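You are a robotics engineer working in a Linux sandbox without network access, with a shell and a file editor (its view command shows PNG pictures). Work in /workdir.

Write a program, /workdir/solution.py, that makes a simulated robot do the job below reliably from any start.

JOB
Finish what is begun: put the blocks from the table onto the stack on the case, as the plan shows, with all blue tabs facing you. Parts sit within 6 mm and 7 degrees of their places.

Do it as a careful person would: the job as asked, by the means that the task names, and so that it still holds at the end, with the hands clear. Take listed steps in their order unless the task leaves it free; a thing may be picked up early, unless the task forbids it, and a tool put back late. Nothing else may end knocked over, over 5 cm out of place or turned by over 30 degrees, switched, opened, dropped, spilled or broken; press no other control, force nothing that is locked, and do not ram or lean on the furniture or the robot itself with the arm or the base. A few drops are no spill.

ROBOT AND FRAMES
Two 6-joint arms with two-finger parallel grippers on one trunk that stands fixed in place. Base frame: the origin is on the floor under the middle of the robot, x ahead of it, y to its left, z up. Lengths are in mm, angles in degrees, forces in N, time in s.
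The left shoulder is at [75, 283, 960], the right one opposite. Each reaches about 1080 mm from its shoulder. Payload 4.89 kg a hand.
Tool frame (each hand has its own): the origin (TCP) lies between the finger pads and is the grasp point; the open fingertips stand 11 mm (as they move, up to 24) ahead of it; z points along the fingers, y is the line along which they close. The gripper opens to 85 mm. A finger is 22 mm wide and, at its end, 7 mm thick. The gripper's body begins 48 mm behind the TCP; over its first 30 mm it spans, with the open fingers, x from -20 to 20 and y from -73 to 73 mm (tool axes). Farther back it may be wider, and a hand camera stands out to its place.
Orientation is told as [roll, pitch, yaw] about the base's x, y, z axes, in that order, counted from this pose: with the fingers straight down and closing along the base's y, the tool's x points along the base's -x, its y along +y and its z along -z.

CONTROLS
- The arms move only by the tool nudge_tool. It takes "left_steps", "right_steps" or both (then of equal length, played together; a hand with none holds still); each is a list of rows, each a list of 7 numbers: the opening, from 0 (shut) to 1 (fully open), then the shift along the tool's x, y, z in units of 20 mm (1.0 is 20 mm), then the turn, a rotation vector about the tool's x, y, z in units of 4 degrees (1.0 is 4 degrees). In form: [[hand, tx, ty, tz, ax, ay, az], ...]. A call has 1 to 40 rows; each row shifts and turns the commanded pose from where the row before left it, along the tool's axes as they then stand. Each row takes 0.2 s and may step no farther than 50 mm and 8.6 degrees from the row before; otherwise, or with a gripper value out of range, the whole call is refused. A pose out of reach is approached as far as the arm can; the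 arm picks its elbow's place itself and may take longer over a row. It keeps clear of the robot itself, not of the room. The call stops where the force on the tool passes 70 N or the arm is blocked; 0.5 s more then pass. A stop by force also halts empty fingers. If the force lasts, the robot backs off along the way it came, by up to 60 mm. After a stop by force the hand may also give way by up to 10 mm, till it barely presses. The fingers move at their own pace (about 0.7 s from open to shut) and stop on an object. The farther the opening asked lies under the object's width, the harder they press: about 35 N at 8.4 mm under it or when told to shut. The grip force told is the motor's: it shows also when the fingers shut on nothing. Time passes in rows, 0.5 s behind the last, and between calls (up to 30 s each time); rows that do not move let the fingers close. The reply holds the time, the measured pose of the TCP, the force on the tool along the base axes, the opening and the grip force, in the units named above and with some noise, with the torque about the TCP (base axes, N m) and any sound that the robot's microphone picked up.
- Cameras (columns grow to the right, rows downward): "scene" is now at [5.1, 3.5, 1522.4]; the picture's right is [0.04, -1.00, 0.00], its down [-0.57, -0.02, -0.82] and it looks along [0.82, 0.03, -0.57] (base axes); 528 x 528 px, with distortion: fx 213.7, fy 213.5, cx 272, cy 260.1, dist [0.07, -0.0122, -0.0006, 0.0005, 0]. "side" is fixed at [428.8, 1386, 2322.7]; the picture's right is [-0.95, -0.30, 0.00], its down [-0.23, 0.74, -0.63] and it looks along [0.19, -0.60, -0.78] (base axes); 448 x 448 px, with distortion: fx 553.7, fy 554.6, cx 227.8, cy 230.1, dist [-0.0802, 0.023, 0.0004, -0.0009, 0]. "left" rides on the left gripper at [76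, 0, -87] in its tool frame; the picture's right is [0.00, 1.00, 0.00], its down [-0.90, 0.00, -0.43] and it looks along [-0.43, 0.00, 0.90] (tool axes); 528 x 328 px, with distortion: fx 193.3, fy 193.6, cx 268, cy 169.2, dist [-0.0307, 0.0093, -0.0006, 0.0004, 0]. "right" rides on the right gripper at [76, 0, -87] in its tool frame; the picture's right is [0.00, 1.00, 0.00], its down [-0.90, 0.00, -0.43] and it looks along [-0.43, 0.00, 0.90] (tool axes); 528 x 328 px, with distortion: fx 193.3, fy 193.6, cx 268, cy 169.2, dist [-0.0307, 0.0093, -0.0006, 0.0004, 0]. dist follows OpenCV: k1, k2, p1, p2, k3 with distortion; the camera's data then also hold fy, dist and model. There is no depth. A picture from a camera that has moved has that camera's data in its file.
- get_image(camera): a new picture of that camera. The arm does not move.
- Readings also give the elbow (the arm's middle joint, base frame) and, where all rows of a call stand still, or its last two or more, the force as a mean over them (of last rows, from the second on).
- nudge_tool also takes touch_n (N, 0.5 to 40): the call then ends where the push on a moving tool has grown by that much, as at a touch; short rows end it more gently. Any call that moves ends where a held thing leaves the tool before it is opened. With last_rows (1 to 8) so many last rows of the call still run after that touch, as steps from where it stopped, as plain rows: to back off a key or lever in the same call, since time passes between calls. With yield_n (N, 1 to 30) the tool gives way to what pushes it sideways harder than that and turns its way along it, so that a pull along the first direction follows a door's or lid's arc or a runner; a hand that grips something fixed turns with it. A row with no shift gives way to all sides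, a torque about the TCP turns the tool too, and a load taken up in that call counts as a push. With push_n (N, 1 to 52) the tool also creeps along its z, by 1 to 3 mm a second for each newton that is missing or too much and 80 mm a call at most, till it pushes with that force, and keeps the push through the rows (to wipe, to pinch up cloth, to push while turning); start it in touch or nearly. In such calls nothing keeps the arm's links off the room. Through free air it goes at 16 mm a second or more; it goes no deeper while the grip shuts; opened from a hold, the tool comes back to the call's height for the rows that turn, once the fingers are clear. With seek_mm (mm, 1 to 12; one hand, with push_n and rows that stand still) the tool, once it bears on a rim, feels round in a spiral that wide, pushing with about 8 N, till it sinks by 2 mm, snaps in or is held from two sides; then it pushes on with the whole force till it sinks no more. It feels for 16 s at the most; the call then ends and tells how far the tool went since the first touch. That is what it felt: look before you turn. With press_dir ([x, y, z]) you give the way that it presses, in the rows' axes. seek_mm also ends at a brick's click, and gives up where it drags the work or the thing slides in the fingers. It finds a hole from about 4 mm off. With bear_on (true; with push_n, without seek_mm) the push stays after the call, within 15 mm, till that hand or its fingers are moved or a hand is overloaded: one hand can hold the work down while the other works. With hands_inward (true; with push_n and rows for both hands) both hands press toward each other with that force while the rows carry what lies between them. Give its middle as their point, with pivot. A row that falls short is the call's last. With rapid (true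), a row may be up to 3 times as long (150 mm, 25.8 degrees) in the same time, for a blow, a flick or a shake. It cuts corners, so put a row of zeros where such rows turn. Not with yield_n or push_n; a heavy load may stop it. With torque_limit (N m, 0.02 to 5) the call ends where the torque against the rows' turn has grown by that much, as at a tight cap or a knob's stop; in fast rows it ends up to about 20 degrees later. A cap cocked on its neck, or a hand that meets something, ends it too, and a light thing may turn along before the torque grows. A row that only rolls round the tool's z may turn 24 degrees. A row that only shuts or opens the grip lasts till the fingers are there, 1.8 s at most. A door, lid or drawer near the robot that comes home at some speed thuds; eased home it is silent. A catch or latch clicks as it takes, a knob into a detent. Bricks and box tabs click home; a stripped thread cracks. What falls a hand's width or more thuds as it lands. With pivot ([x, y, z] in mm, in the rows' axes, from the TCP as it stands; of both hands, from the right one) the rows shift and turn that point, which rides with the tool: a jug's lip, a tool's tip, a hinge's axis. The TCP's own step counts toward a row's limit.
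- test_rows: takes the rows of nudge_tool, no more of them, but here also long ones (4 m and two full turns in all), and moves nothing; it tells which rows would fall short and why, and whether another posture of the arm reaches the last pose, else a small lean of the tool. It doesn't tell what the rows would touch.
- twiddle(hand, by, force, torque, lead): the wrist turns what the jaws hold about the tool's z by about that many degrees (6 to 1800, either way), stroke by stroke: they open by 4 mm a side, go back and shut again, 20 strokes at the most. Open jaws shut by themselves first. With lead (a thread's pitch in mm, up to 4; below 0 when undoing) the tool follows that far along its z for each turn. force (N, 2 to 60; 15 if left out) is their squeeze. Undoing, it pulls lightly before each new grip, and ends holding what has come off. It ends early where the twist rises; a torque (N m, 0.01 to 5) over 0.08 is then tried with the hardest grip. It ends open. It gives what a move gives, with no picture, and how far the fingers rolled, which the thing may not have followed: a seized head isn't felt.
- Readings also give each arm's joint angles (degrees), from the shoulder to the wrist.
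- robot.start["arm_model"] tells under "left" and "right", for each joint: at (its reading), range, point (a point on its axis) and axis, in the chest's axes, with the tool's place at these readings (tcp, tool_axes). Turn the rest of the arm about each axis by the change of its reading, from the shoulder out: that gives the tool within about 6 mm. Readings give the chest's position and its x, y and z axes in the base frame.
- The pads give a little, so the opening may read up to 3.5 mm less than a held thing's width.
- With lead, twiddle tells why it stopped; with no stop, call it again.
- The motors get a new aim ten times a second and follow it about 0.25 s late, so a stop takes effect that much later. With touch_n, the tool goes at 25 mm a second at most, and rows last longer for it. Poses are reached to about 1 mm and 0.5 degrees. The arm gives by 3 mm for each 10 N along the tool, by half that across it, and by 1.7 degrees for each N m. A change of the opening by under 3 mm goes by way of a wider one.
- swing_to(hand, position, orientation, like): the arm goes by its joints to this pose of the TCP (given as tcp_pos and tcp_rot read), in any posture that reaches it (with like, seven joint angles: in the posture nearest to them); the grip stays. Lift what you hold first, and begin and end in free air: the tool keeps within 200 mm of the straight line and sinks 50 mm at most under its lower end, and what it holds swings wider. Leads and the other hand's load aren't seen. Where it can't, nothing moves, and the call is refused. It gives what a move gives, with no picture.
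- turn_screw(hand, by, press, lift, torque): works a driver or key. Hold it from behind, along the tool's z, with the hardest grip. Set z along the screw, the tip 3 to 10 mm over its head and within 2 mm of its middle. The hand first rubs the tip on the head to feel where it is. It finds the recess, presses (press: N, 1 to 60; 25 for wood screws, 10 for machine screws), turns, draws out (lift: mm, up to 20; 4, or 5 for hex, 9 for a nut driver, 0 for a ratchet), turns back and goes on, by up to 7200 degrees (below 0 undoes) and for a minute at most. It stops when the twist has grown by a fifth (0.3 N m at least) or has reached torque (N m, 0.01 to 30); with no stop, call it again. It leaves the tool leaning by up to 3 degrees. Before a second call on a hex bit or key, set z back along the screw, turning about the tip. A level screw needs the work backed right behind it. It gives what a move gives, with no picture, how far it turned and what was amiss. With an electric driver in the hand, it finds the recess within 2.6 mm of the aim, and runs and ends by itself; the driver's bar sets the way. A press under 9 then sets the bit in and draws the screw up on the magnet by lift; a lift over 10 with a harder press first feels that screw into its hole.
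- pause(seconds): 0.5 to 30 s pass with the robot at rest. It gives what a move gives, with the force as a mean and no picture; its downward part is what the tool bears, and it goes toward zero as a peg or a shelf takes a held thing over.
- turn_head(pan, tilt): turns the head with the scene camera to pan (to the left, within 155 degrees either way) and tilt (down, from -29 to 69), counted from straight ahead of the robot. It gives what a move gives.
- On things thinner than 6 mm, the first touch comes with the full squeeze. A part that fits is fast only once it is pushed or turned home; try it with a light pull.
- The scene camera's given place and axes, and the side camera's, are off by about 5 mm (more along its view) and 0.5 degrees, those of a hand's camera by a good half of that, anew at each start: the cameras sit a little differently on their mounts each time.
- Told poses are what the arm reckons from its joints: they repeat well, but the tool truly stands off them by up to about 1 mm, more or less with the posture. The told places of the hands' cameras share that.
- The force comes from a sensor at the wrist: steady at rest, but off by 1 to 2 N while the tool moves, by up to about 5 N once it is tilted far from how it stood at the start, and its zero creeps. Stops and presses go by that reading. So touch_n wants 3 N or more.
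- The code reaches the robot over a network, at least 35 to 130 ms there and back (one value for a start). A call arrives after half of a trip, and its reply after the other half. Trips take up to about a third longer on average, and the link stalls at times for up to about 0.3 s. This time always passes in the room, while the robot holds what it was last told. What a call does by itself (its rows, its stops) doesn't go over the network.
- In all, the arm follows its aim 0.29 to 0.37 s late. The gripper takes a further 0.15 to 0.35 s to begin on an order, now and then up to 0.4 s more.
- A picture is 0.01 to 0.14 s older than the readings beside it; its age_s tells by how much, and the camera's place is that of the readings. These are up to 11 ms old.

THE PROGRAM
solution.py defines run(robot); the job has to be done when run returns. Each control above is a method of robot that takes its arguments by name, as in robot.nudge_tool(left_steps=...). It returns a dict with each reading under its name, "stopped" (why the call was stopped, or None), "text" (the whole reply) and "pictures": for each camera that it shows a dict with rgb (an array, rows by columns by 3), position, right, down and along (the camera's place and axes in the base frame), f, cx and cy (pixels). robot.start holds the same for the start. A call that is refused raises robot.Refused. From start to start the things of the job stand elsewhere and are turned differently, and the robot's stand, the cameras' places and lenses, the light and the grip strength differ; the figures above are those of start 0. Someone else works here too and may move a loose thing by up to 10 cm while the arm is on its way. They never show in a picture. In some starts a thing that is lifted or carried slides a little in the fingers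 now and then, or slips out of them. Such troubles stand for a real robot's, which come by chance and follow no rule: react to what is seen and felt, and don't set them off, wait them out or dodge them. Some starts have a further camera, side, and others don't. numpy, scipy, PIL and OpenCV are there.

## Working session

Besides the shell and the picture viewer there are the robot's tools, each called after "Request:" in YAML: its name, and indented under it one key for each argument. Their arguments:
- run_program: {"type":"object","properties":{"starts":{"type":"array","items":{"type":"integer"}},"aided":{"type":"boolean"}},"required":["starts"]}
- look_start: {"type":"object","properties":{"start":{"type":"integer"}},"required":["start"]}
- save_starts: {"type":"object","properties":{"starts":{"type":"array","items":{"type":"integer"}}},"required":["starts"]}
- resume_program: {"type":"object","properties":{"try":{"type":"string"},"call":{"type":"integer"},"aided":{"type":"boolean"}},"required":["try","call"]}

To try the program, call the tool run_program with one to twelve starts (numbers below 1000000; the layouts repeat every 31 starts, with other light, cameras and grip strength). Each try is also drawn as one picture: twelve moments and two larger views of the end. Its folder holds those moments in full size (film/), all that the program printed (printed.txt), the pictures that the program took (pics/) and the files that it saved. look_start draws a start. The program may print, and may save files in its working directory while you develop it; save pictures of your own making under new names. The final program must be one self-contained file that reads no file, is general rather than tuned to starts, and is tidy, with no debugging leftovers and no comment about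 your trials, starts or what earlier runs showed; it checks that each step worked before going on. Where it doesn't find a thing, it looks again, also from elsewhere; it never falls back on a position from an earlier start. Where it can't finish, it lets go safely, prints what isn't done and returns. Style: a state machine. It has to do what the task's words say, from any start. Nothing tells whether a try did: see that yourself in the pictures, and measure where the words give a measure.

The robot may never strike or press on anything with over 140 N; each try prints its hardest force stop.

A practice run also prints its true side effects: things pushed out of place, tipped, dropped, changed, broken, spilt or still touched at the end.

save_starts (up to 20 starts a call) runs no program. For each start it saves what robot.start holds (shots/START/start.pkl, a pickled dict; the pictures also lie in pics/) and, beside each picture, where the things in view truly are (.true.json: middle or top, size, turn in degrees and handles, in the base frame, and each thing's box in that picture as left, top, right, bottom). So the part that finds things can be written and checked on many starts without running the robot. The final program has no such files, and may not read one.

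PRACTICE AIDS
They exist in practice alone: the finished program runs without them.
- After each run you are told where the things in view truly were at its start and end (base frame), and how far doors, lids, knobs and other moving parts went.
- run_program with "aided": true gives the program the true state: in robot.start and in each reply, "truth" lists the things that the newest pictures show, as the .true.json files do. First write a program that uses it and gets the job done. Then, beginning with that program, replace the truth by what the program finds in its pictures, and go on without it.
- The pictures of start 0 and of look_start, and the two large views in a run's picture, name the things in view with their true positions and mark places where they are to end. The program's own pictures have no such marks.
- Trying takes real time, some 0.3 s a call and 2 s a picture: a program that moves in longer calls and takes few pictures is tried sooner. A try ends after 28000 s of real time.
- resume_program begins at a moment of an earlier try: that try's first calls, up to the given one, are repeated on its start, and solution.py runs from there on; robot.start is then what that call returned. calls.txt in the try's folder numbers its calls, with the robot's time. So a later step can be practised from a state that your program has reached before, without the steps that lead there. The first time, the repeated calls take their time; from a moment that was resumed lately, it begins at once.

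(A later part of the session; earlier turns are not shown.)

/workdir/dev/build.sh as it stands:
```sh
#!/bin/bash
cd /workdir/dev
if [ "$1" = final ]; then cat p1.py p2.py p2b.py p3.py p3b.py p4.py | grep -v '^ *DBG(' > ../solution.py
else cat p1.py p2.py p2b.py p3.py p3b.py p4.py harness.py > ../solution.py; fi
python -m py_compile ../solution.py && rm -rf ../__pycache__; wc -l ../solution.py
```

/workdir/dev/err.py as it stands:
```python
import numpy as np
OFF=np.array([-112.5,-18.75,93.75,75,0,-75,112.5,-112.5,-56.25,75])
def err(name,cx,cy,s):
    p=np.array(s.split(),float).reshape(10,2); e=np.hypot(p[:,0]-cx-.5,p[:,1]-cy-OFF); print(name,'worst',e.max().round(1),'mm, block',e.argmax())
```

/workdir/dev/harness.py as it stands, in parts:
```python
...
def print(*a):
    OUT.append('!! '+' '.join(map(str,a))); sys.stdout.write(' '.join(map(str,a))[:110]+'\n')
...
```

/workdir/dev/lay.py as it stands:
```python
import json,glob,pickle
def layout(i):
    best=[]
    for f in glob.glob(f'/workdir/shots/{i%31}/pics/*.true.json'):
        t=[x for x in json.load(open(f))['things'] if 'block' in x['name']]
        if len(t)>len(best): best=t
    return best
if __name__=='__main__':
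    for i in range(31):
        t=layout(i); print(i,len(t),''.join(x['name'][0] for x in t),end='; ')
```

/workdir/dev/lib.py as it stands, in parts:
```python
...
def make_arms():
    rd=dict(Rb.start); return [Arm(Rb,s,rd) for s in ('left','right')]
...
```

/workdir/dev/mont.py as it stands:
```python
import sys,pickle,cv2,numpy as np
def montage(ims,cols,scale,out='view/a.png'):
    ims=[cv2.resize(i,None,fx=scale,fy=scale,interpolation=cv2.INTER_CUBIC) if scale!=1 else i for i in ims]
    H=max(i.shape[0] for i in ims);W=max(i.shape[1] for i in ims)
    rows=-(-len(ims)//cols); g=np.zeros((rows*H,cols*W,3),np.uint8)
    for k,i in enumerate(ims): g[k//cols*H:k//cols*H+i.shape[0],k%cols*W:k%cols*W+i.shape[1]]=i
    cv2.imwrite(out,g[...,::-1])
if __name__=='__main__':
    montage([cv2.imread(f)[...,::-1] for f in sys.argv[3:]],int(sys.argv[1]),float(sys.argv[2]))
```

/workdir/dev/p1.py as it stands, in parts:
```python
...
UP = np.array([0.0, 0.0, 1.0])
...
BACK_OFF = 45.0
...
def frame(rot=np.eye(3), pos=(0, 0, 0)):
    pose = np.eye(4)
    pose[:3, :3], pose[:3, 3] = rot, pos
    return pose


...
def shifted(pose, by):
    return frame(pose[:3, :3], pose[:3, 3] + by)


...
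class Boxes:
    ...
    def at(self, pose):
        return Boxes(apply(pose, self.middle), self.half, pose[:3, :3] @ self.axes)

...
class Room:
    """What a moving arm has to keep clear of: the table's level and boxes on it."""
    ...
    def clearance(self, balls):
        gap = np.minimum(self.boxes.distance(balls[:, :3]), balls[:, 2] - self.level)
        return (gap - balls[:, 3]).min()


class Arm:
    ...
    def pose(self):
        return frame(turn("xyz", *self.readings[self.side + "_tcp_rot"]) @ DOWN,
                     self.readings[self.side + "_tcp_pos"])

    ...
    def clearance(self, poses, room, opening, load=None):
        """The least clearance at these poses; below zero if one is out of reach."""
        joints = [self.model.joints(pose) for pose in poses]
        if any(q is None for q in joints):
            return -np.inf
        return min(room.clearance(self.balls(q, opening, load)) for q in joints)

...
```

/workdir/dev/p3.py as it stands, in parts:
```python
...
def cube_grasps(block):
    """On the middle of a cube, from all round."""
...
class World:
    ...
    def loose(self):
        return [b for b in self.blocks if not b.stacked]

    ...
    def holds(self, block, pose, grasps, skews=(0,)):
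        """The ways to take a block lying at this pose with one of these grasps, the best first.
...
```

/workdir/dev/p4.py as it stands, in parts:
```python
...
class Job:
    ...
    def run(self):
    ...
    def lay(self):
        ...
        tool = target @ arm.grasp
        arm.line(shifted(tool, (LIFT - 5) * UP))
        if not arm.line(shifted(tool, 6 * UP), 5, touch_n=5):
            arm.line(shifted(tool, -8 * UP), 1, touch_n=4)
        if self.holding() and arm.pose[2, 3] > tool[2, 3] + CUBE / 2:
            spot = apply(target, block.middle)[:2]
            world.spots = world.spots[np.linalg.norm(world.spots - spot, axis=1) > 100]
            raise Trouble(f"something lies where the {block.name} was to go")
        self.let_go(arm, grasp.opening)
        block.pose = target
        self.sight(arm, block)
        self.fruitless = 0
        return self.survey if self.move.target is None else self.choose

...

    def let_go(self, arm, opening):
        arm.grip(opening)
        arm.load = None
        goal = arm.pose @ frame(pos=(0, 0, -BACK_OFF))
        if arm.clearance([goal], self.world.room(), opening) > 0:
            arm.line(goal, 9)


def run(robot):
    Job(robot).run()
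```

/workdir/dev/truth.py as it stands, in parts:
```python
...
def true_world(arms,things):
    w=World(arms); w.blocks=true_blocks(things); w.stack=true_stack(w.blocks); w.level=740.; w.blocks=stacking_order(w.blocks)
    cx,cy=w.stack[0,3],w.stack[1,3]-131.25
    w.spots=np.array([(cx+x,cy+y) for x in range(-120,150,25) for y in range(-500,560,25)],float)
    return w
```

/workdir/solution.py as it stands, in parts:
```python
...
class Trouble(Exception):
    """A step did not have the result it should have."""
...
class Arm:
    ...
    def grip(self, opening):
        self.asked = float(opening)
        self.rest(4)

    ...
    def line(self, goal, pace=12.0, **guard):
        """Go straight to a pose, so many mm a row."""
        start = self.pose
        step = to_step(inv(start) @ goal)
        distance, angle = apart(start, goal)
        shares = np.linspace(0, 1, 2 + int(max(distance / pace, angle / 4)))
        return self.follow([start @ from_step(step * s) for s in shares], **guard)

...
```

View /workdir/runs/035_start930017/film.png

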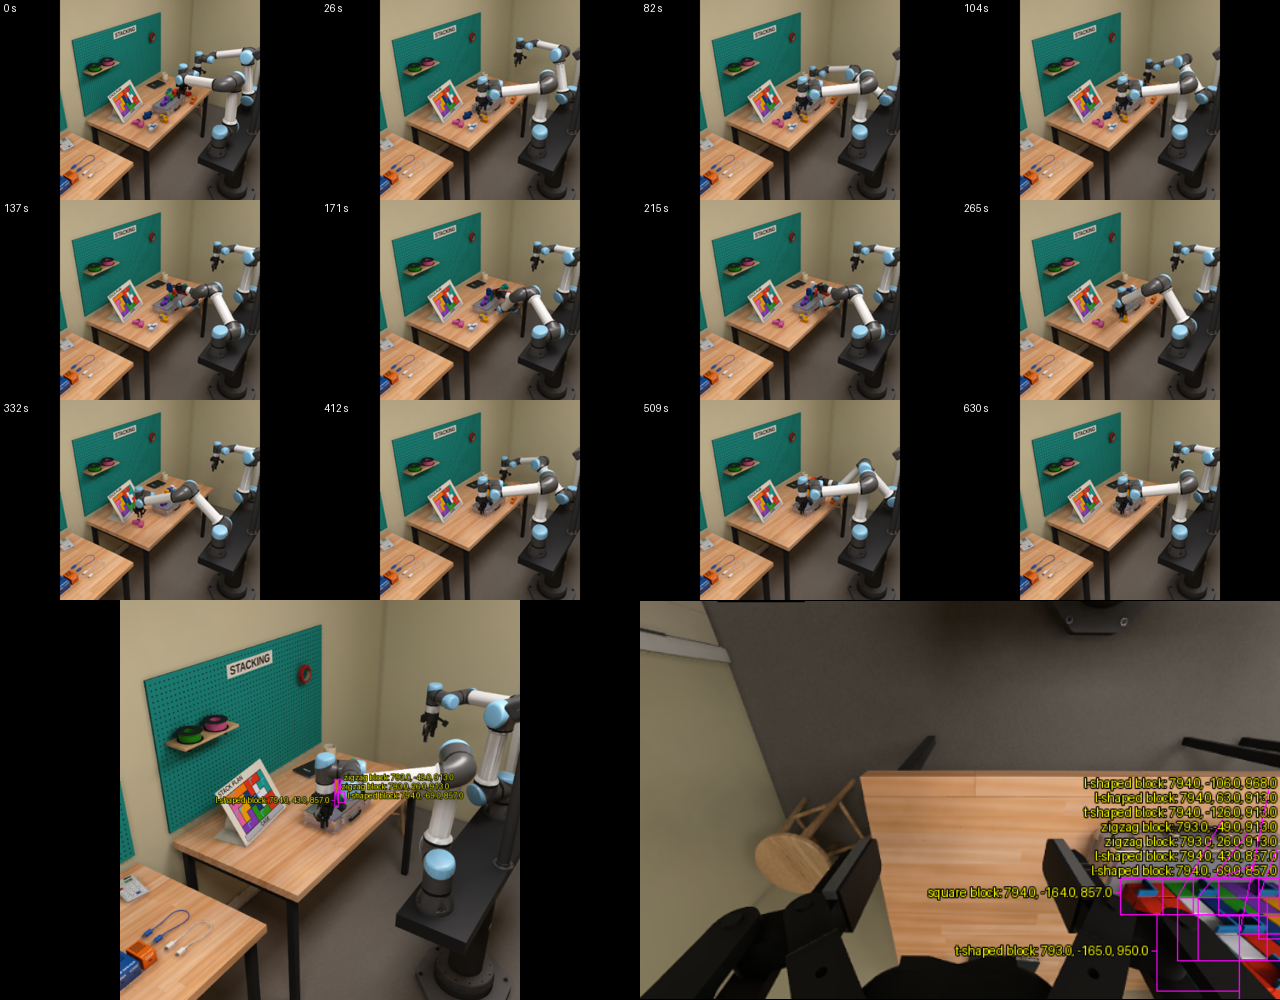

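```bash
cd /workdir; python - <<'E'
import cv2,numpy as np,glob
a=sorted(glob.glob('runs/035_start930017/pics/*.png'))[-2:]; b=[f for f in sorted(glob.glob('runs/035_start930018/pics/*_left.png')) if '000_' not in f]
fs=a+[b[3],b[5]]; print(fs,b[:12])
ims=[cv2.imread(f) for f in fs]
cv2.imwrite('view/a.png',np.vstack([np.hstack(ims[i:i+2]) for i in (0,2)]))
E
```

```text
['runs/035_start930017/pics/462_right.png', 'runs/035_start930017/pics/465_right.png', 'runs/035_start930018/pics/015_left.png', 'runs/035_start930018/pics/044_left.png'] ['runs/035_start930018/pics/005_left.png', 'runs/035_start930018/pics/008_left.png', 'runs/035_start930018/pics/012_left.png', 'runs/035_start930018/pics/015_left.png', 'runs/035_start930018/pics/019_left.png', 'runs/035_start930018/pics/044_left.png', 'runs/035_start930018/pics/054_left.png', 'runs/035_start930018/pics/059_left.png', 'runs/035_start930018/pics/067_left.png', 'runs/035_start930018/pics/071_left.png', 'runs/035_start930018/pics/077_left.png', 'runs/035_start930018/pics/080_left.png']
```

View /workdir/view/a.png

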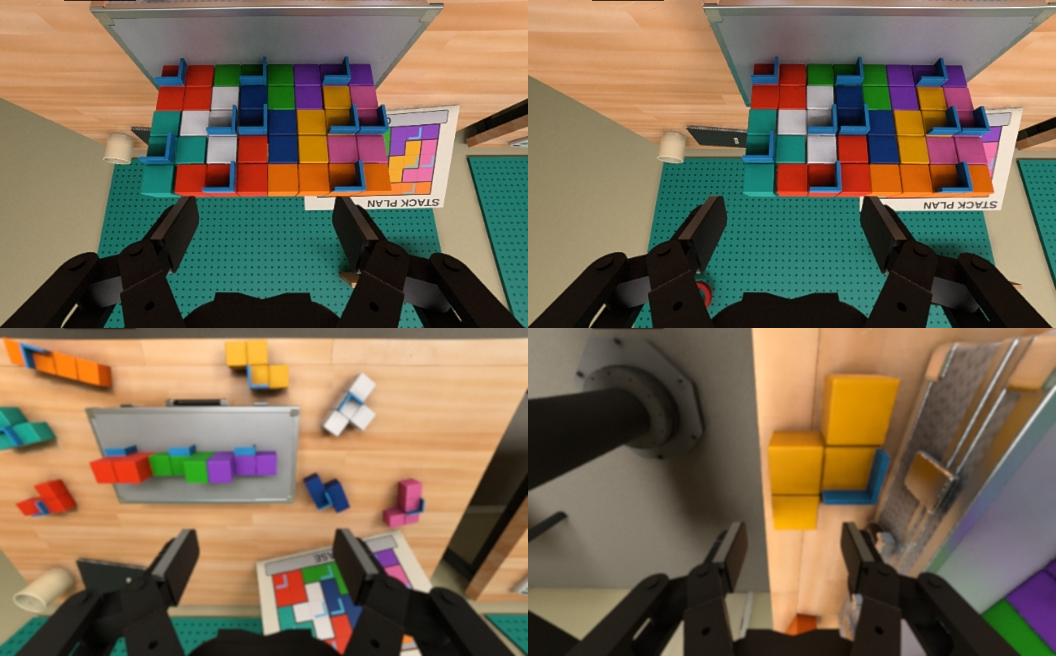

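```bash
cd /workdir; python - <<'E'
import cv2,numpy as np,glob
b=[f for f in sorted(glob.glob('runs/035_start930018/pics/*_left.png')) if '000_' not in f]
fs=[b[9],b[15],b[1],b[10]]; print(fs)
ims=[cv2.resize(cv2.imread(f),None,fx=1.3,fy=1.3,interpolation=cv2.INTER_CUBIC) for f in fs]
cv2.imwrite('view/a.png',np.vstack([np.hstack(ims[i:i+2]) for i in (0,2)]))
E
grep -h 'sight ' runs/0{26,32,33,34}*/out.txt | awk '{print $2,$NF}' | sort -k1,1 -k2,2n | awk '{a[$1]=a[$1]" "$2; n[$1]++} END{for(k in a) print k,n[k],substr(a[k],1,60)}'; sed -n 1,20p dev/p2.py; grep -n -A32 'def overlap' dev/p2.py
```

```text
['runs/035_start930018/pics/071_left.png', 'runs/035_start930018/pics/114_left.png', 'runs/035_start930018/pics/008_left.png', 'runs/035_start930018/pics/077_left.png']
orange 21  0.77 0.78 0.81 0.81 0.82 0.82 0.82 0.82 0.83 0.83 0.83 0.83
red 44  0.04 0.38 0.68 0.7 0.71 0.71 0.71 0.72 0.73 0.74 0.74 0.76 
yellow 30  0.13 0.76 0.79 0.8 0.8 0.8 0.8 0.81 0.81 0.81 0.82 0.82 0.8
white 23  0.64 0.67 0.69 0.7 0.77 0.77 0.78 0.78 0.8 0.81 0.81 0.82 0
pink 23  0.77 0.79 0.79 0.8 0.81 0.81 0.81 0.81 0.81 0.81 0.82 0.83 
teal 38  0.44 0.65 0.69 0.69 0.69 0.7 0.7 0.7 0.7 0.71 0.71 0.71 0.7
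blue 36  0.67 0.68 0.7 0.72 0.72 0.72 0.72 0.72 0.73 0.73 0.73 0.73 


# ---------------------------------------------------------------- seeing

# Ranges of hue (degrees) and saturation, and the least brightness.
PALETTE = {
    "red": (-3, 17, 0.6, 2, 0.15), "orange": (17, 31, 0.68, 2, 0.2),
    "yellow": (30, 56, 0.68, 2, 0.15), "green": (90, 138, 0.35, 2, 0.08),
    "teal": (144, 187, 0.35, 2, 0.1), "blue": (213, 250, 0.27, 2, 0.06),
    "purple": (255, 300, 0.32, 2, 0.1), "pink": (312, 359, 0.3, 0.85, 0.15),
    "white": (-200, 200, -1, 0.26, 0.28), "tab": (189, 213, 0.32, 2, 0.1),
    "wood": (17, 42, 0.28, 0.68, 0.3),
}

# The cubes' edges are rounded, so a dark groove runs between each two of them.
EDGE_RADIUS = 1.3
GROOVE_DEPTH = 0.7

# The change of colour from pixel to pixel that a faint edge has.
FAINT = 0.025
270:    def overlap(self, views, pose, others=Boxes()):
271-        """How well the colours in the pictures fill this pose's outline and no more (0 to 1)."""
272-        colours = sorted(set(self.colours))
273-        both, either = np.zeros(len(colours)), np.full(len(colours), 10.0)
274-        for view in views:
275-            corners = view.project(apply(pose, self.solid.points()))
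276-            low, high = corners.min(0), corners.max(0)
277-            low, high = low - 0.12 * (high - low), high + 0.12 * (high - low)
278-            pixels = low + (high - low) * SCATTER
279-            pixels = pixels[sample(view.usable, pixels) > 0.99]
280-            if len(pixels):
281-                shown = self.seen(view, pose, others, view.rays(view.flatten(pixels)))[0]
282-                for i, colour in enumerate(colours):
283-                    share = sample(view.share(colour), pixels) * (shown != "other")
284-                    both[i] += share[shown == colour].sum()
285-                    either[i] += np.maximum(share, shown == colour).sum()
286-        weight = np.where(np.array(colours) == "tab", 3, 1)
287-        return (weight @ both) / (weight @ either)
288-
289-    def best_fit(self, views, poses, others, freedom, axes=np.eye(3), tries=6):
290-        """The best fit that the likeliest of these poses lead to."""
291-        if len(poses) > tries:
292-            poses = sorted(poses, key=lambda pose: -self.overlap(views, pose, others))[:tries]
293-        best = Fit(None, 0.0)
294-        for pose in poses:
295-            pose, support = self.fit(views, pose, others, freedom, axes)
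296-            best = better(best, Fit(pose, np.sqrt(support * self.overlap(views, pose, others))))
297-        return best
298-
299-
300-def find_mount(views):
301-    """Where a camera sits on its hand, from the finger pads in its pictures."""
302-    inner, tip = views[0].opening / 2 + PAD_INSET, fingertip(views[0].opening) - PAD_INSET
```

View /workdir/view/a.png

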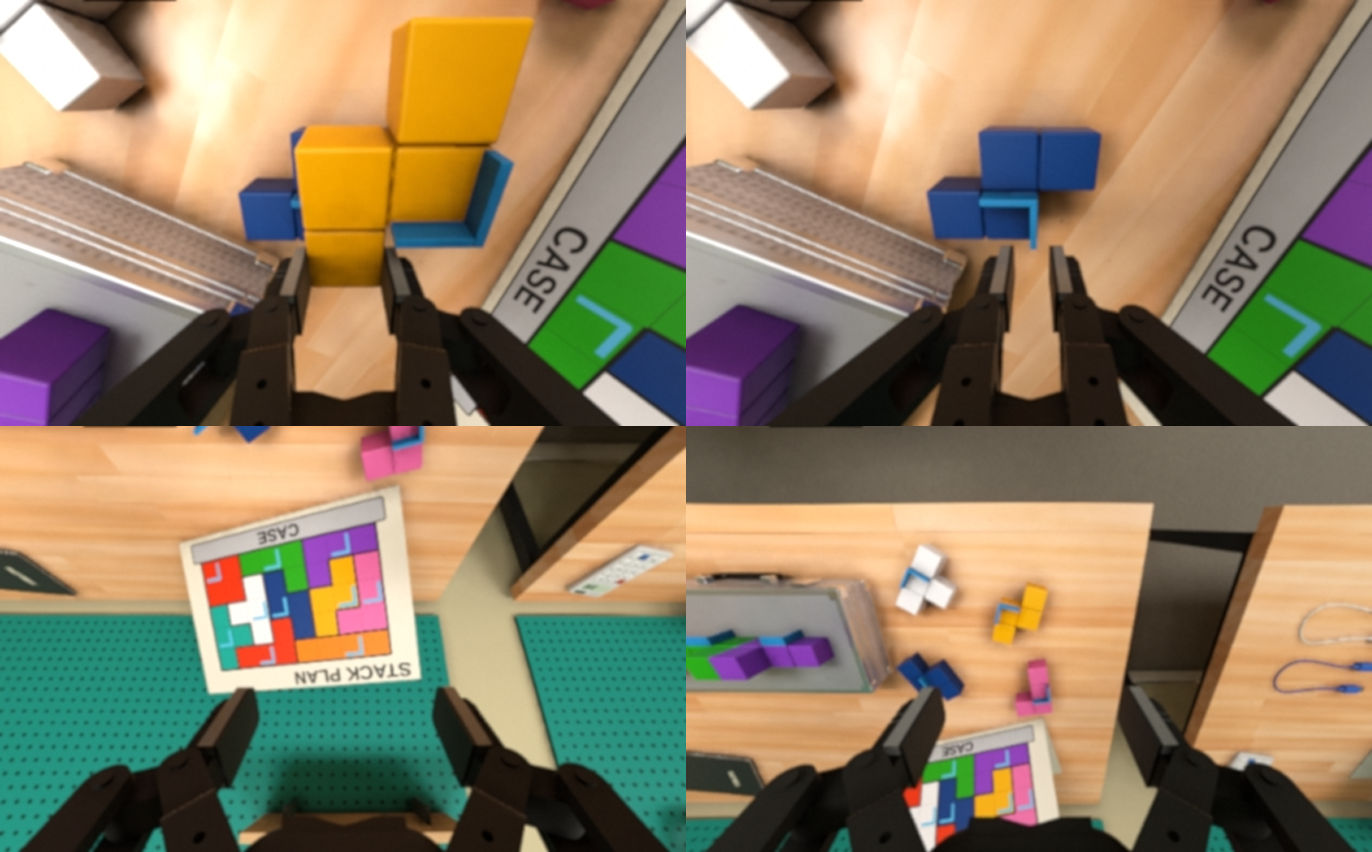

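```bash
cd /workdir; python - <<'E'
import cv2,numpy as np,glob
fs=[f'runs/035_start930018/pics/{n}_left.png' for n in ('059','067')]
cv2.imwrite('view/a.png',np.hstack([cv2.imread(f) for f in fs]))
E
sed -n 43,66p runs/035_start930018/calls.txt | tr '\n' ';'
cat > dev/t45.py <<'E'
exec(open('dev/lib.py').read())
arms=make_arms(); w=true_world(arms,layout(18)); b=[b for b in w.loose() if b.colour=='yellow'][0]
for m in w.holds(b,b.pose,cube_grasps(b))[:6]:
    tool=b.pose@m.grasp.pose; goal=tool@frame(pos=(0,0,-BACK_OFF))
    print(m.grasp.point,tool[:3,2],'gap to block where it lies',round(m.arm.clearance([goal],Room(boxes=b.solid.at(b.pose)),62),1),'where last measured',round(m.arm.clearance([goal],Room(boxes=b.solid.at(shifted(b.pose,45*UP))),62),1))
E
echo; python dev/t45.py
```

```text
43 93.0 s nudge_tool;44 93.1 s get_image;45 97.7 s nudge_tool;46 98.9 s nudge_tool;47 99.9 s nudge_tool;48 99.9 s get_image;49 101.4 s nudge_tool;50 103.6 s nudge_tool;51 106.4 s nudge_tool;52 107.6 s nudge_tool;53 109.8 s nudge_tool;54 110.7 s nudge_tool;55 110.8 s get_image;56 114.8 s nudge_tool;57 115.8 s nudge_tool;58 115.9 s get_image;59 117.9 s nudge_tool;60 119.8 s nudge_tool;61 123.3 s nudge_tool;62 124.2 s nudge_tool;63 124.3 s get_image;64 126.7 s nudge_tool;65 127.7 s nudge_tool;66 127.7 s get_image;
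[37.5 37.5  0. ] [ 0.01 -0.17 -0.98] gap to block where it lies 10.5 where last measured -4.3
[37.5 37.5  0. ] [-0.  0. -1.] gap to block where it lies 16.2 where last measured 8.2
[37.5 37.5  0. ] [ 0.01 -0.17 -0.98] gap to block where it lies 10.5 where last measured -4.3
[37.5 37.5  0. ] [ 0.01 -0.17 -0.98] gap to block where it lies 10.5 where last measured -4.3
[37.5 37.5  0. ] [-0.  0. -1.] gap to block where it lies 16.2 where last measured 8.2
[37.5 37.5  0. ] [-0.  0. -1.] gap to block where it lies 16.2 where last measured 8.2
```

View /workdir/view/a.png

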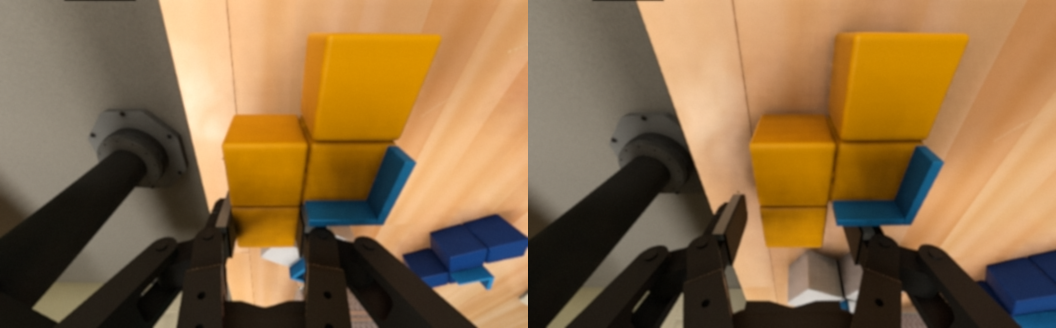

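```bash
cd /workdir; python - <<'E'
p='dev/p4.py'; s=open(p).read()
a=s.index('    def let_go('); b=s.index('def run(robot)')
s=s[:a]+'''    def let_go(self, arm, opening):
        """Open the hand and draw it back from what it held."""
        room = self.world.room(arm.load)
        arm.grip(opening)
        arm.load = None
        goal = arm.pose @ frame(pos=(0, 0, -BACK_OFF))
        if arm.clearance([goal], room, opening) < 0 or arm.line(goal, 9):
            raise Trouble(f"the {arm.side} hand cannot draw back")


'''+s[b:]
s=s.replace('''        self.let_go(arm, grasp.opening)
        block.pose = target
''','''        block.pose = target
        self.let_go(arm, grasp.opening)
''')
open(p,'w').write(s)
E
dev/build.sh final; diff dev/final_035.py solution.py; cp solution.py dev/final_036.py; python -c "print(1240000%31)"
```

```text
1723 ../solution.py
1515d1514
<         self.let_go(arm, grasp.opening)
1516a1516
>         self.let_go(arm, grasp.opening)
1712a1713,1714
>         """Open the hand and draw it back from what it held."""
>         room = self.world.room(arm.load)
1716,1717c1718,1719
<         if arm.clearance([goal], self.world.room(), opening) > 0:
<             arm.line(goal, 9)
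---
>         if arm.clearance([goal], room, opening) < 0 or arm.line(goal, 9):
>             raise Trouble(f"the {arm.side} hand cannot draw back")
0
```

Request:
run_program:
  starts: [1240018,930021,930022,930023,930024,930025,930026,930027,930028,930029,930030]

```text
refused: 1 to 12 whole numbers below 1000000
```

Request:
run_program:
  starts: [961018,930021,930022,930023,930024,930025,930026,930027,930028,930029,930030]

```text
start 961018: the program ran to its end; ended at 690 s after 451 calls; force stops 0; side effects: none; picture: runs/036_start961018/film.png
truly, at the start (base frame, mm): square block middle [793.0, -113.0, 857.0], turned -90.0 degrees; l-shaped block middle [793.0, -19.0, 857.0], turned -90.0 degrees; l-shaped block middle [794.0, 93.0, 857.0], turned -90.0 degrees; zigzag block middle [638.0, 116.0, 765.0], turned -178.0 degrees; zigzag block middle [898.0, 277.0, 765.0], turned -62.0 degrees; t-shaped block middle [715.0, 307.0, 765.0], turned 58.0 degrees; l-shaped block middle [928.0, 471.0, 765.0], turned -76.0 degrees; t-shaped block middle [742.0, -407.0, 765.0], turned 12.0 degrees; l-shaped block middle [908.0, -432.0, 765.0], turned -82.0 degrees; straight block middle [632.0, -250.0, 765.0], turned 77.0 degrees
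truly, at the end (base frame, mm): square block middle [794.0, -114.0, 857.0], turned -90.0 degrees; l-shaped block middle [794.0, -18.0, 857.0], turned -90.0 degrees; l-shaped block middle [794.0, 94.0, 857.0], turned -90.0 degrees; zigzag block middle [793.0, 77.0, 913.0], turned -90.0 degrees; zigzag block middle [794.0, 1.0, 913.0], turned -89.0 degrees; t-shaped block middle [794.0, -77.0, 913.0], turned -89.0 degrees; l-shaped block middle [795.0, 114.0, 913.0], turned -90.0 degrees; t-shaped block middle [792.0, -114.0, 950.0], turned -90.0 degrees; l-shaped block middle [793.0, -56.0, 968.0], turned -89.0 degrees; straight block middle [796.0, 76.0, 987.0], turned -90.0 degrees
the teal block of column 8, row 4 has slid in the fingers
The stack stands as the plan shows.

start 930021: the program ran to its end; ended at 781 s after 489 calls; force stops 0; side effects: none; picture: runs/036_start930021/film.png
truly, at the start (base frame, mm): square block middle [793.0, -63.0, 857.0], turned -90.0 degrees; l-shaped block middle [794.0, 31.0, 857.0], turned -90.0 degrees; l-shaped block middle [794.0, 143.0, 857.0], turned -90.0 degrees; zigzag block middle [738.0, 324.0, 765.0], turned 37.0 degrees; zigzag block middle [899.0, 384.0, 765.0], turned -32.0 degrees; t-shaped block middle [680.0, 580.0, 765.0], turned 155.0 degrees; l-shaped block middle [914.0, 544.0, 765.0], turned 177.0 degrees; t-shaped block middle [821.0, -286.0, 765.0], turned -14.0 degrees; l-shaped block middle [1035.0, -247.0, 765.0], turned 130.0 degrees; straight block middle [649.0, -138.0, 765.0], turned -88.0 degrees; small aluminium case middle [793.0, 50.0, 780.0], turned -90.0 degrees
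truly, at the end (base frame, mm): square block middle [794.0, -63.0, 857.0], turned -90.0 degrees; l-shaped block middle [794.0, 32.0, 857.0], turned -90.0 degrees; l-shaped block middle [794.0, 144.0, 857.0], turned -90.0 degrees; zigzag block middle [794.0, 128.0, 913.0], turned -90.0 degrees; zigzag block middle [793.0, 52.0, 913.0], turned -90.0 degrees; t-shaped block middle [794.0, -25.0, 913.0], turned -89.0 degrees; l-shaped block middle [795.0, 165.0, 913.0], turned -90.0 degrees; t-shaped block middle [792.0, -63.0, 950.0], turned -90.0 degrees; l-shaped block middle [795.0, -6.0, 968.0], turned -91.0 degrees; straight block middle [797.0, 126.0, 987.0], turned -91.0 degrees
the white block of column 6, row 3 has slid in the fingers
the yellow block of column 2, row 3 has slid in the fingers
The stack stands as the plan shows.

start 930022: the program ran to its end; ended at 639 s after 422 calls; force stops 0; side effects: none; picture: runs/036_start930022/film.png
truly, at the start (base frame, mm): square block middle [793.0, -213.0, 857.0], turned -90.0 degrees; l-shaped block middle [793.0, -119.0, 857.0], turned -90.0 degrees; l-shaped block middle [793.0, -7.0, 857.0], turned -90.0 degrees; zigzag block middle [755.0, 181.0, 765.0], turned 111.0 degrees; zigzag block middle [940.0, 182.0, 765.0], turned 42.0 degrees; t-shaped block middle [739.0, 326.0, 765.0], turned 96.0 degrees; l-shaped block middle [933.0, 388.0, 765.0], turned -46.0 degrees; t-shaped block middle [872.0, -346.0, 765.0], turned -89.0 degrees; l-shaped block middle [769.0, -473.0, 765.0], turned -105.0 degrees; straight block middle [1032.0, -423.0, 765.0], turned -117.0 degrees; small aluminium case middle [793.0, -100.0, 780.0], turned -90.0 degrees
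truly, at the end (base frame, mm): square block middle [793.0, -213.0, 857.0], turned -90.0 degrees; l-shaped block middle [794.0, -117.0, 857.0], turned -90.0 degrees; l-shaped block middle [793.0, -5.0, 857.0], turned -90.0 degrees; zigzag block middle [793.0, -23.0, 913.0], turned -91.0 degrees; zigzag block middle [793.0, -98.0, 913.0], turned -90.0 degrees; t-shaped block middle [793.0, -175.0, 913.0], turned -90.0 degrees; l-shaped block middle [793.0, 14.0, 913.0], turned -91.0 degrees; t-shaped block middle [792.0, -214.0, 950.0], turned -90.0 degrees; l-shaped block middle [793.0, -156.0, 968.0], turned -90.0 degrees; straight block middle [795.0, -24.0, 987.0], turned -90.0 degrees
The stack stands as the plan shows.

start 930023: the program ran to its end; ended at 624 s after 419 calls; force stops 0; side effects: none; picture: runs/036_start930023/film.png
truly, at the start (base frame, mm): square block middle [793.0, -63.0, 857.0], turned -90.0 degrees; l-shaped block middle [794.0, 31.0, 857.0], turned -90.0 degrees; l-shaped block middle [794.0, 143.0, 857.0], turned -90.0 degrees; zigzag block middle [743.0, 350.0, 765.0], turned -93.0 degrees; zigzag block middle [879.0, 344.0, 765.0], turned -103.0 degrees; t-shaped block middle [720.0, 516.0, 765.0], turned -55.0 degrees; l-shaped block middle [889.0, 478.0, 765.0], turned -84.0 degrees; t-shaped block middle [1008.0, -178.0, 765.0], turned -108.0 degrees; l-shaped block middle [909.0, -347.0, 765.0], turned 124.0 degrees; straight block middle [691.0, -237.0, 765.0], turned 103.0 degrees; small aluminium case middle [793.0, 50.0, 780.0], turned -90.0 degrees
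truly, at the end (base frame, mm): square block middle [794.0, -63.0, 857.0], turned -90.0 degrees; l-shaped block middle [794.0, 32.0, 857.0], turned -90.0 degrees; l-shaped block middle [794.0, 144.0, 857.0], turned -90.0 degrees; zigzag block middle [795.0, 127.0, 913.0], turned -91.0 degrees; zigzag block middle [794.0, 52.0, 913.0], turned -90.0 degrees; t-shaped block middle [793.0, -24.0, 913.0], turned -90.0 degrees; l-shaped block middle [793.0, 165.0, 913.0], turned -91.0 degrees; t-shaped block middle [791.0, -64.0, 950.0], turned -89.0 degrees; l-shaped block middle [794.0, -6.0, 968.0], turned -90.0 degrees; straight block middle [796.0, 126.0, 987.0], turned -91.0 degrees
The stack stands as the plan shows.

start 930024: the program ran to its end; ended at 649 s after 421 calls; force stops 0; side effects: none; picture: runs/036_start930024/film.png
truly, at the start (base frame, mm): square block middle [793.0, -113.0, 857.0], turned -90.0 degrees; l-shaped block middle [793.0, -19.0, 857.0], turned -90.0 degrees; l-shaped block middle [794.0, 93.0, 857.0], turned -90.0 degrees; zigzag block middle [671.0, 247.0, 765.0], turned -87.0 degrees; zigzag block middle [880.0, 284.0, 765.0], turned -8.0 degrees; t-shaped block middle [720.0, 418.0, 765.0], turned -45.0 degrees; l-shaped block middle [869.0, 452.0, 765.0], turned 131.0 degrees; t-shaped block middle [732.0, -290.0, 765.0], turned 161.0 degrees; l-shaped block middle [911.0, -413.0, 765.0], turned -88.0 degrees; straight block middle [634.0, -187.0, 765.0], turned -91.0 degrees; small aluminium case middle [793.0, 0.0, 780.0], turned -90.0 degrees
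truly, at the end (base frame, mm): square block middle [793.0, -113.0, 857.0], turned -90.0 degrees; l-shaped block middle [794.0, -18.0, 857.0], turned -90.0 degrees; l-shaped block middle [794.0, 93.0, 857.0], turned -90.0 degrees; zigzag block middle [794.0, 76.0, 913.0], turned -91.0 degrees; zigzag block middle [793.0, 1.0, 913.0], turned -90.0 degrees; t-shaped block middle [794.0, -76.0, 913.0], turned -89.0 degrees; l-shaped block middle [795.0, 114.0, 913.0], turned -90.0 degrees; t-shaped block middle [793.0, -114.0, 950.0], turned -91.0 degrees; l-shaped block middle [794.0, -57.0, 968.0], turned -89.0 degrees; straight block middle [795.0, 74.0, 987.0], turned -90.0 degrees
The stack stands as the plan shows.

start 930025: the program ran to its end; ended at 683 s after 443 calls; force stops 0; side effects: none; picture: runs/036_start930025/film.png
truly, at the start (base frame, mm): square block middle [793.0, -113.0, 857.0], turned -90.0 degrees; l-shaped block middle [793.0, -19.0, 857.0], turned -90.0 degrees; l-shaped block middle [794.0, 93.0, 857.0], turned -90.0 degrees; zigzag block middle [733.0, 335.0, 765.0], turned -86.0 degrees; zigzag block middle [885.0, 326.0, 765.0], turned 57.0 degrees; t-shaped block middle [703.0, 482.0, 765.0], turned 174.0 degrees; l-shaped block middle [839.0, 509.0, 765.0], turned 138.0 degrees; t-shaped block middle [869.0, -281.0, 765.0], turned -146.0 degrees; l-shaped block middle [968.0, -465.0, 765.0], turned -120.0 degrees; straight block middle [769.0, -366.0, 765.0], turned -92.0 degrees
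truly, at the end (base frame, mm): square block middle [794.0, -114.0, 857.0], turned -90.0 degrees; l-shaped block middle [794.0, -18.0, 857.0], turned -90.0 degrees; l-shaped block middle [794.0, 94.0, 857.0], turned -90.0 degrees; zigzag block middle [794.0, 77.0, 913.0], turned -90.0 degrees; zigzag block middle [795.0, 1.0, 913.0], turned -89.0 degrees; t-shaped block middle [794.0, -76.0, 913.0], turned -91.0 degrees; l-shaped block middle [795.0, 114.0, 913.0], turned -90.0 degrees; t-shaped block middle [792.0, -115.0, 950.0], turned -90.0 degrees; l-shaped block middle [794.0, -56.0, 968.0], turned -89.0 degrees; straight block middle [793.0, 75.0, 987.0], turned -89.0 degrees
the red block of column 6, row 5 has slid in the fingers
The stack stands as the plan shows.

start 930026: the program ran to its end; ended at 674 s after 425 calls; force stops 0; side effects: none; picture: runs/036_start930026/film.png
truly, at the start (base frame, mm): square block middle [843.0, -163.0, 857.0], turned -90.0 degrees; l-shaped block middle [843.0, -69.0, 857.0], turned -90.0 degrees; l-shaped block middle [844.0, 43.0, 857.0], turned -90.0 degrees; zigzag block middle [761.0, 247.0, 765.0], turned -90.0 degrees; zigzag block middle [883.0, 239.0, 765.0], turned 7.0 degrees; t-shaped block middle [757.0, 382.0, 765.0], turned -125.0 degrees; l-shaped block middle [924.0, 423.0, 765.0], turned -89.0 degrees; t-shaped block middle [1083.0, -192.0, 765.0], turned 141.0 degrees; l-shaped block middle [946.0, -384.0, 765.0], turned 123.0 degrees; straight block middle [781.0, -428.0, 765.0], turned 68.0 degrees
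truly, at the end (base frame, mm): square block middle [843.0, -163.0, 857.0], turned -90.0 degrees; l-shaped block middle [844.0, -68.0, 857.0], turned -90.0 degrees; l-shaped block middle [844.0, 44.0, 857.0], turned -90.0 degrees; zigzag block middle [843.0, 26.0, 913.0], turned -91.0 degrees; zigzag block middle [844.0, -49.0, 913.0], turned -90.0 degrees; t-shaped block middle [844.0, -125.0, 913.0], turned -90.0 degrees; l-shaped block middle [843.0, 64.0, 913.0], turned -91.0 degrees; t-shaped block middle [842.0, -163.0, 950.0], turned -90.0 degrees; l-shaped block middle [843.0, -105.0, 968.0], turned -90.0 degrees; straight block middle [845.0, 26.0, 987.0], turned -89.0 degrees
The stack stands as the plan shows.

start 930027: the program ran to its end; ended at 680 s after 426 calls; force stops 0; side effects: none; picture: runs/036_start930027/film.png
truly, at the start (base frame, mm): square block middle [843.0, -63.0, 857.0], turned -90.0 degrees; l-shaped block middle [844.0, 31.0, 857.0], turned -90.0 degrees; l-shaped block middle [844.0, 143.0, 857.0], turned -90.0 degrees; zigzag block middle [688.0, 320.0, 765.0], turned -129.0 degrees; zigzag block middle [845.0, 333.0, 765.0], turned 109.0 degrees; t-shaped block middle [719.0, 531.0, 765.0], turned 13.0 degrees; l-shaped block middle [896.0, 523.0, 765.0], turned 94.0 degrees; t-shaped block middle [805.0, -314.0, 765.0], turned -10.0 degrees; l-shaped block middle [988.0, -242.0, 765.0], turned -52.0 degrees; straight block middle [710.0, -257.0, 765.0], turned -86.0 degrees
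truly, at the end (base frame, mm): square block middle [844.0, -64.0, 857.0], turned -90.0 degrees; l-shaped block middle [844.0, 32.0, 857.0], turned -89.0 degrees; l-shaped block middle [844.0, 144.0, 857.0], turned -90.0 degrees; zigzag block middle [843.0, 126.0, 913.0], turned -91.0 degrees; zigzag block middle [844.0, 51.0, 913.0], turned -89.0 degrees; t-shaped block middle [845.0, -27.0, 913.0], turned -90.0 degrees; l-shaped block middle [844.0, 163.0, 913.0], turned -91.0 degrees; t-shaped block middle [842.0, -65.0, 950.0], turned -90.0 degrees; l-shaped block middle [843.0, -7.0, 968.0], turned -90.0 degrees; straight block middle [845.0, 125.0, 987.0], turned -91.0 degrees
The stack stands as the plan shows.

start 930028: the program ran to its end; ended at 625 s after 396 calls; force stops 0; side effects: none; picture: runs/036_start930028/film.png
truly, at the start (base frame, mm): square block middle [793.0, -113.0, 857.0], turned -90.0 degrees; l-shaped block middle [793.0, -19.0, 857.0], turned -90.0 degrees; l-shaped block middle [794.0, 93.0, 857.0], turned -90.0 degrees; zigzag block middle [668.0, 276.0, 765.0], turned -85.0 degrees; zigzag block middle [910.0, 285.0, 765.0], turned -77.0 degrees; t-shaped block middle [731.0, 403.0, 765.0], turned 18.0 degrees; l-shaped block middle [905.0, 467.0, 765.0], turned 177.0 degrees; t-shaped block middle [911.0, -299.0, 765.0], turned -77.0 degrees; l-shaped block middle [936.0, -441.0, 765.0], turned -110.0 degrees; straight block middle [767.0, -297.0, 765.0], turned 121.0 degrees; small aluminium case middle [793.0, 0.0, 780.0], turned -90.0 degrees
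truly, at the end (base frame, mm): square block middle [794.0, -113.0, 857.0], turned -90.0 degrees; l-shaped block middle [794.0, -18.0, 857.0], turned -90.0 degrees; l-shaped block middle [794.0, 94.0, 857.0], turned -90.0 degrees; zigzag block middle [794.0, 76.0, 913.0], turned -91.0 degrees; zigzag block middle [794.0, 2.0, 913.0], turned -90.0 degrees; t-shaped block middle [794.0, -75.0, 913.0], turned -90.0 degrees; l-shaped block middle [795.0, 114.0, 913.0], turned -90.0 degrees; t-shaped block middle [792.0, -112.0, 950.0], turned -90.0 degrees; l-shaped block middle [794.0, -55.0, 968.0], turned -89.0 degrees; straight block middle [795.0, 76.0, 987.0], turned -90.0 degrees
The stack stands as the plan shows.

start 930029: the program ran to its end; ended at 750 s after 491 calls; force stops 0; side effects: none; picture: runs/036_start930029/film.png
truly, at the start (base frame, mm): square block middle [843.0, -163.0, 857.0], turned -90.0 degrees; l-shaped block middle [843.0, -69.0, 857.0], turned -90.0 degrees; l-shaped block middle [843.0, 44.0, 857.0], turned -90.0 degrees; zigzag block middle [781.0, 265.0, 765.0], turned -85.0 degrees; zigzag block middle [944.0, 219.0, 765.0], turned -108.0 degrees; t-shaped block middle [738.0, 412.0, 765.0], turned 125.0 degrees; l-shaped block middle [872.0, 495.0, 765.0], turned 177.0 degrees; t-shaped block middle [1034.0, -497.0, 765.0], turned -68.0 degrees; l-shaped block middle [792.0, -519.0, 765.0], turned -17.0 degrees; straight block middle [941.0, -308.0, 765.0], turned 151.0 degrees
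truly, at the end (base frame, mm): square block middle [844.0, -163.0, 857.0], turned -90.0 degrees; l-shaped block middle [844.0, -69.0, 857.0], turned -90.0 degrees; l-shaped block middle [844.0, 44.0, 857.0], turned -90.0 degrees; zigzag block middle [843.0, 26.0, 913.0], turned -90.0 degrees; zigzag block middle [843.0, -49.0, 913.0], turned -90.0 degrees; t-shaped block middle [844.0, -126.0, 913.0], turned -90.0 degrees; l-shaped block middle [843.0, 63.0, 913.0], turned -90.0 degrees; t-shaped block middle [841.0, -163.0, 950.0], turned -89.0 degrees; l-shaped block middle [843.0, -106.0, 968.0], turned -90.0 degrees; straight block middle [845.0, 25.0, 987.0], turned -90.0 degrees
the white block of column 6, row 3 has slid in the fingers
the teal block of column 8, row 4 has slid in the fingers
The stack stands as the plan shows.

start 930030: the program ran to its end; ended at 612 s after 383 calls; force stops 0; side effects: none; picture: runs/036_start930030/film.png
truly, at the start (base frame, mm): square block middle [793.0, -213.0, 857.0], turned -90.0 degrees; l-shaped block middle [793.0, -119.0, 857.0], turned -90.0 degrees; l-shaped block middle [793.0, -7.0, 857.0], turned -90.0 degrees; zigzag block middle [798.0, 165.0, 765.0], turned -81.0 degrees; zigzag block middle [930.0, 191.0, 765.0], turned 169.0 degrees; t-shaped block middle [711.0, 287.0, 765.0], turned -95.0 degrees; l-shaped block middle [922.0, 397.0, 765.0], turned 78.0 degrees; t-shaped block middle [705.0, -424.0, 765.0], turned 61.0 degrees; l-shaped block middle [853.0, -412.0, 765.0], turned 85.0 degrees; straight block middle [637.0, -246.0, 765.0], turned -93.0 degrees; small aluminium case middle [793.0, -100.0, 780.0], turned -90.0 degrees
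truly, at the end (base frame, mm): square block middle [794.0, -214.0, 857.0], turned -91.0 degrees; l-shaped block middle [794.0, -119.0, 857.0], turned -90.0 degrees; l-shaped block middle [794.0, -7.0, 857.0], turned -90.0 degrees; zigzag block middle [794.0, -23.0, 913.0], turned -90.0 degrees; zigzag block middle [793.0, -100.0, 913.0], turned -90.0 degrees; t-shaped block middle [794.0, -176.0, 913.0], turned -90.0 degrees; l-shaped block middle [795.0, 14.0, 913.0], turned -89.0 degrees; t-shaped block middle [791.0, -213.0, 950.0], turned -90.0 degrees; l-shaped block middle [795.0, -156.0, 968.0], turned -90.0 degrees; straight block middle [796.0, -24.0, 987.0], turned -89.0 degrees
The stack stands as the plan shows.
```

```bash
cd /workdir; cmp solution.py dev/final_036.py; python - <<'E'
exec(open('dev/err.py').read())
err(961018,793,0,'794 -114 794 -18 794 94 793 77 794 1 794 -77 795 114 792 -114 793 -56 796 76')
err(930021,793,50,'794 -63 794 32 794 144 794 128 793 52 794 -25 795 165 792 -63 795 -6 797 126')
err(930022,793,-100,'793 -213 794 -117 793 -5 793 -23 793 -98 793 -175 793 14 792 -214 793 -156 795 -24')
err(930023,793,50,'794 -63 794 32 794 144 795 127 794 52 793 -24 793 165 791 -64 794 -6 796 126')
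err(930024,793,0,'793 -113 794 -18 794 93 794 76 793 1 794 -76 795 114 793 -114 794 -57 795 74')
err(930025,793,0,'794 -114 794 -18 794 94 794 77 795 1 794 -76 795 114 792 -115 794 -56 793 75')
err(930026,843,-50,'843 -163 844 -68 844 44 843 26 844 -49 844 -125 843 64 842 -163 843 -105 845 26')
err(930027,843,50,'844 -64 844 32 844 144 843 126 844 51 845 -27 844 163 842 -65 843 -7 845 125')
err(930028,793,0,'794 -113 794 -18 794 94 794 76 794 2 794 -75 795 114 792 -112 794 -55 795 76')
err(930029,843,-50,'844 -163 844 -69 844 44 843 26 843 -49 844 -126 843 63 841 -163 843 -106 845 25')
err(930030,793,-100,'794 -214 794 -119 794 -7 794 -23 793 -100 794 -176 795 14 791 -213 795 -156 796 -24')
E
```

```text
961018 worst 2.7 mm, block 9
930021 worst 3.6 mm, block 9
930022 worst 2.1 mm, block 7
930023 worst 2.9 mm, block 7
930024 worst 2.1 mm, block 6
930025 worst 2.9 mm, block 7
930026 worst 1.8 mm, block 9
930027 worst 2.9 mm, block 7
930028 worst 2.1 mm, block 6
930029 worst 2.5 mm, block 7
930030 worst 2.7 mm, block 9
```

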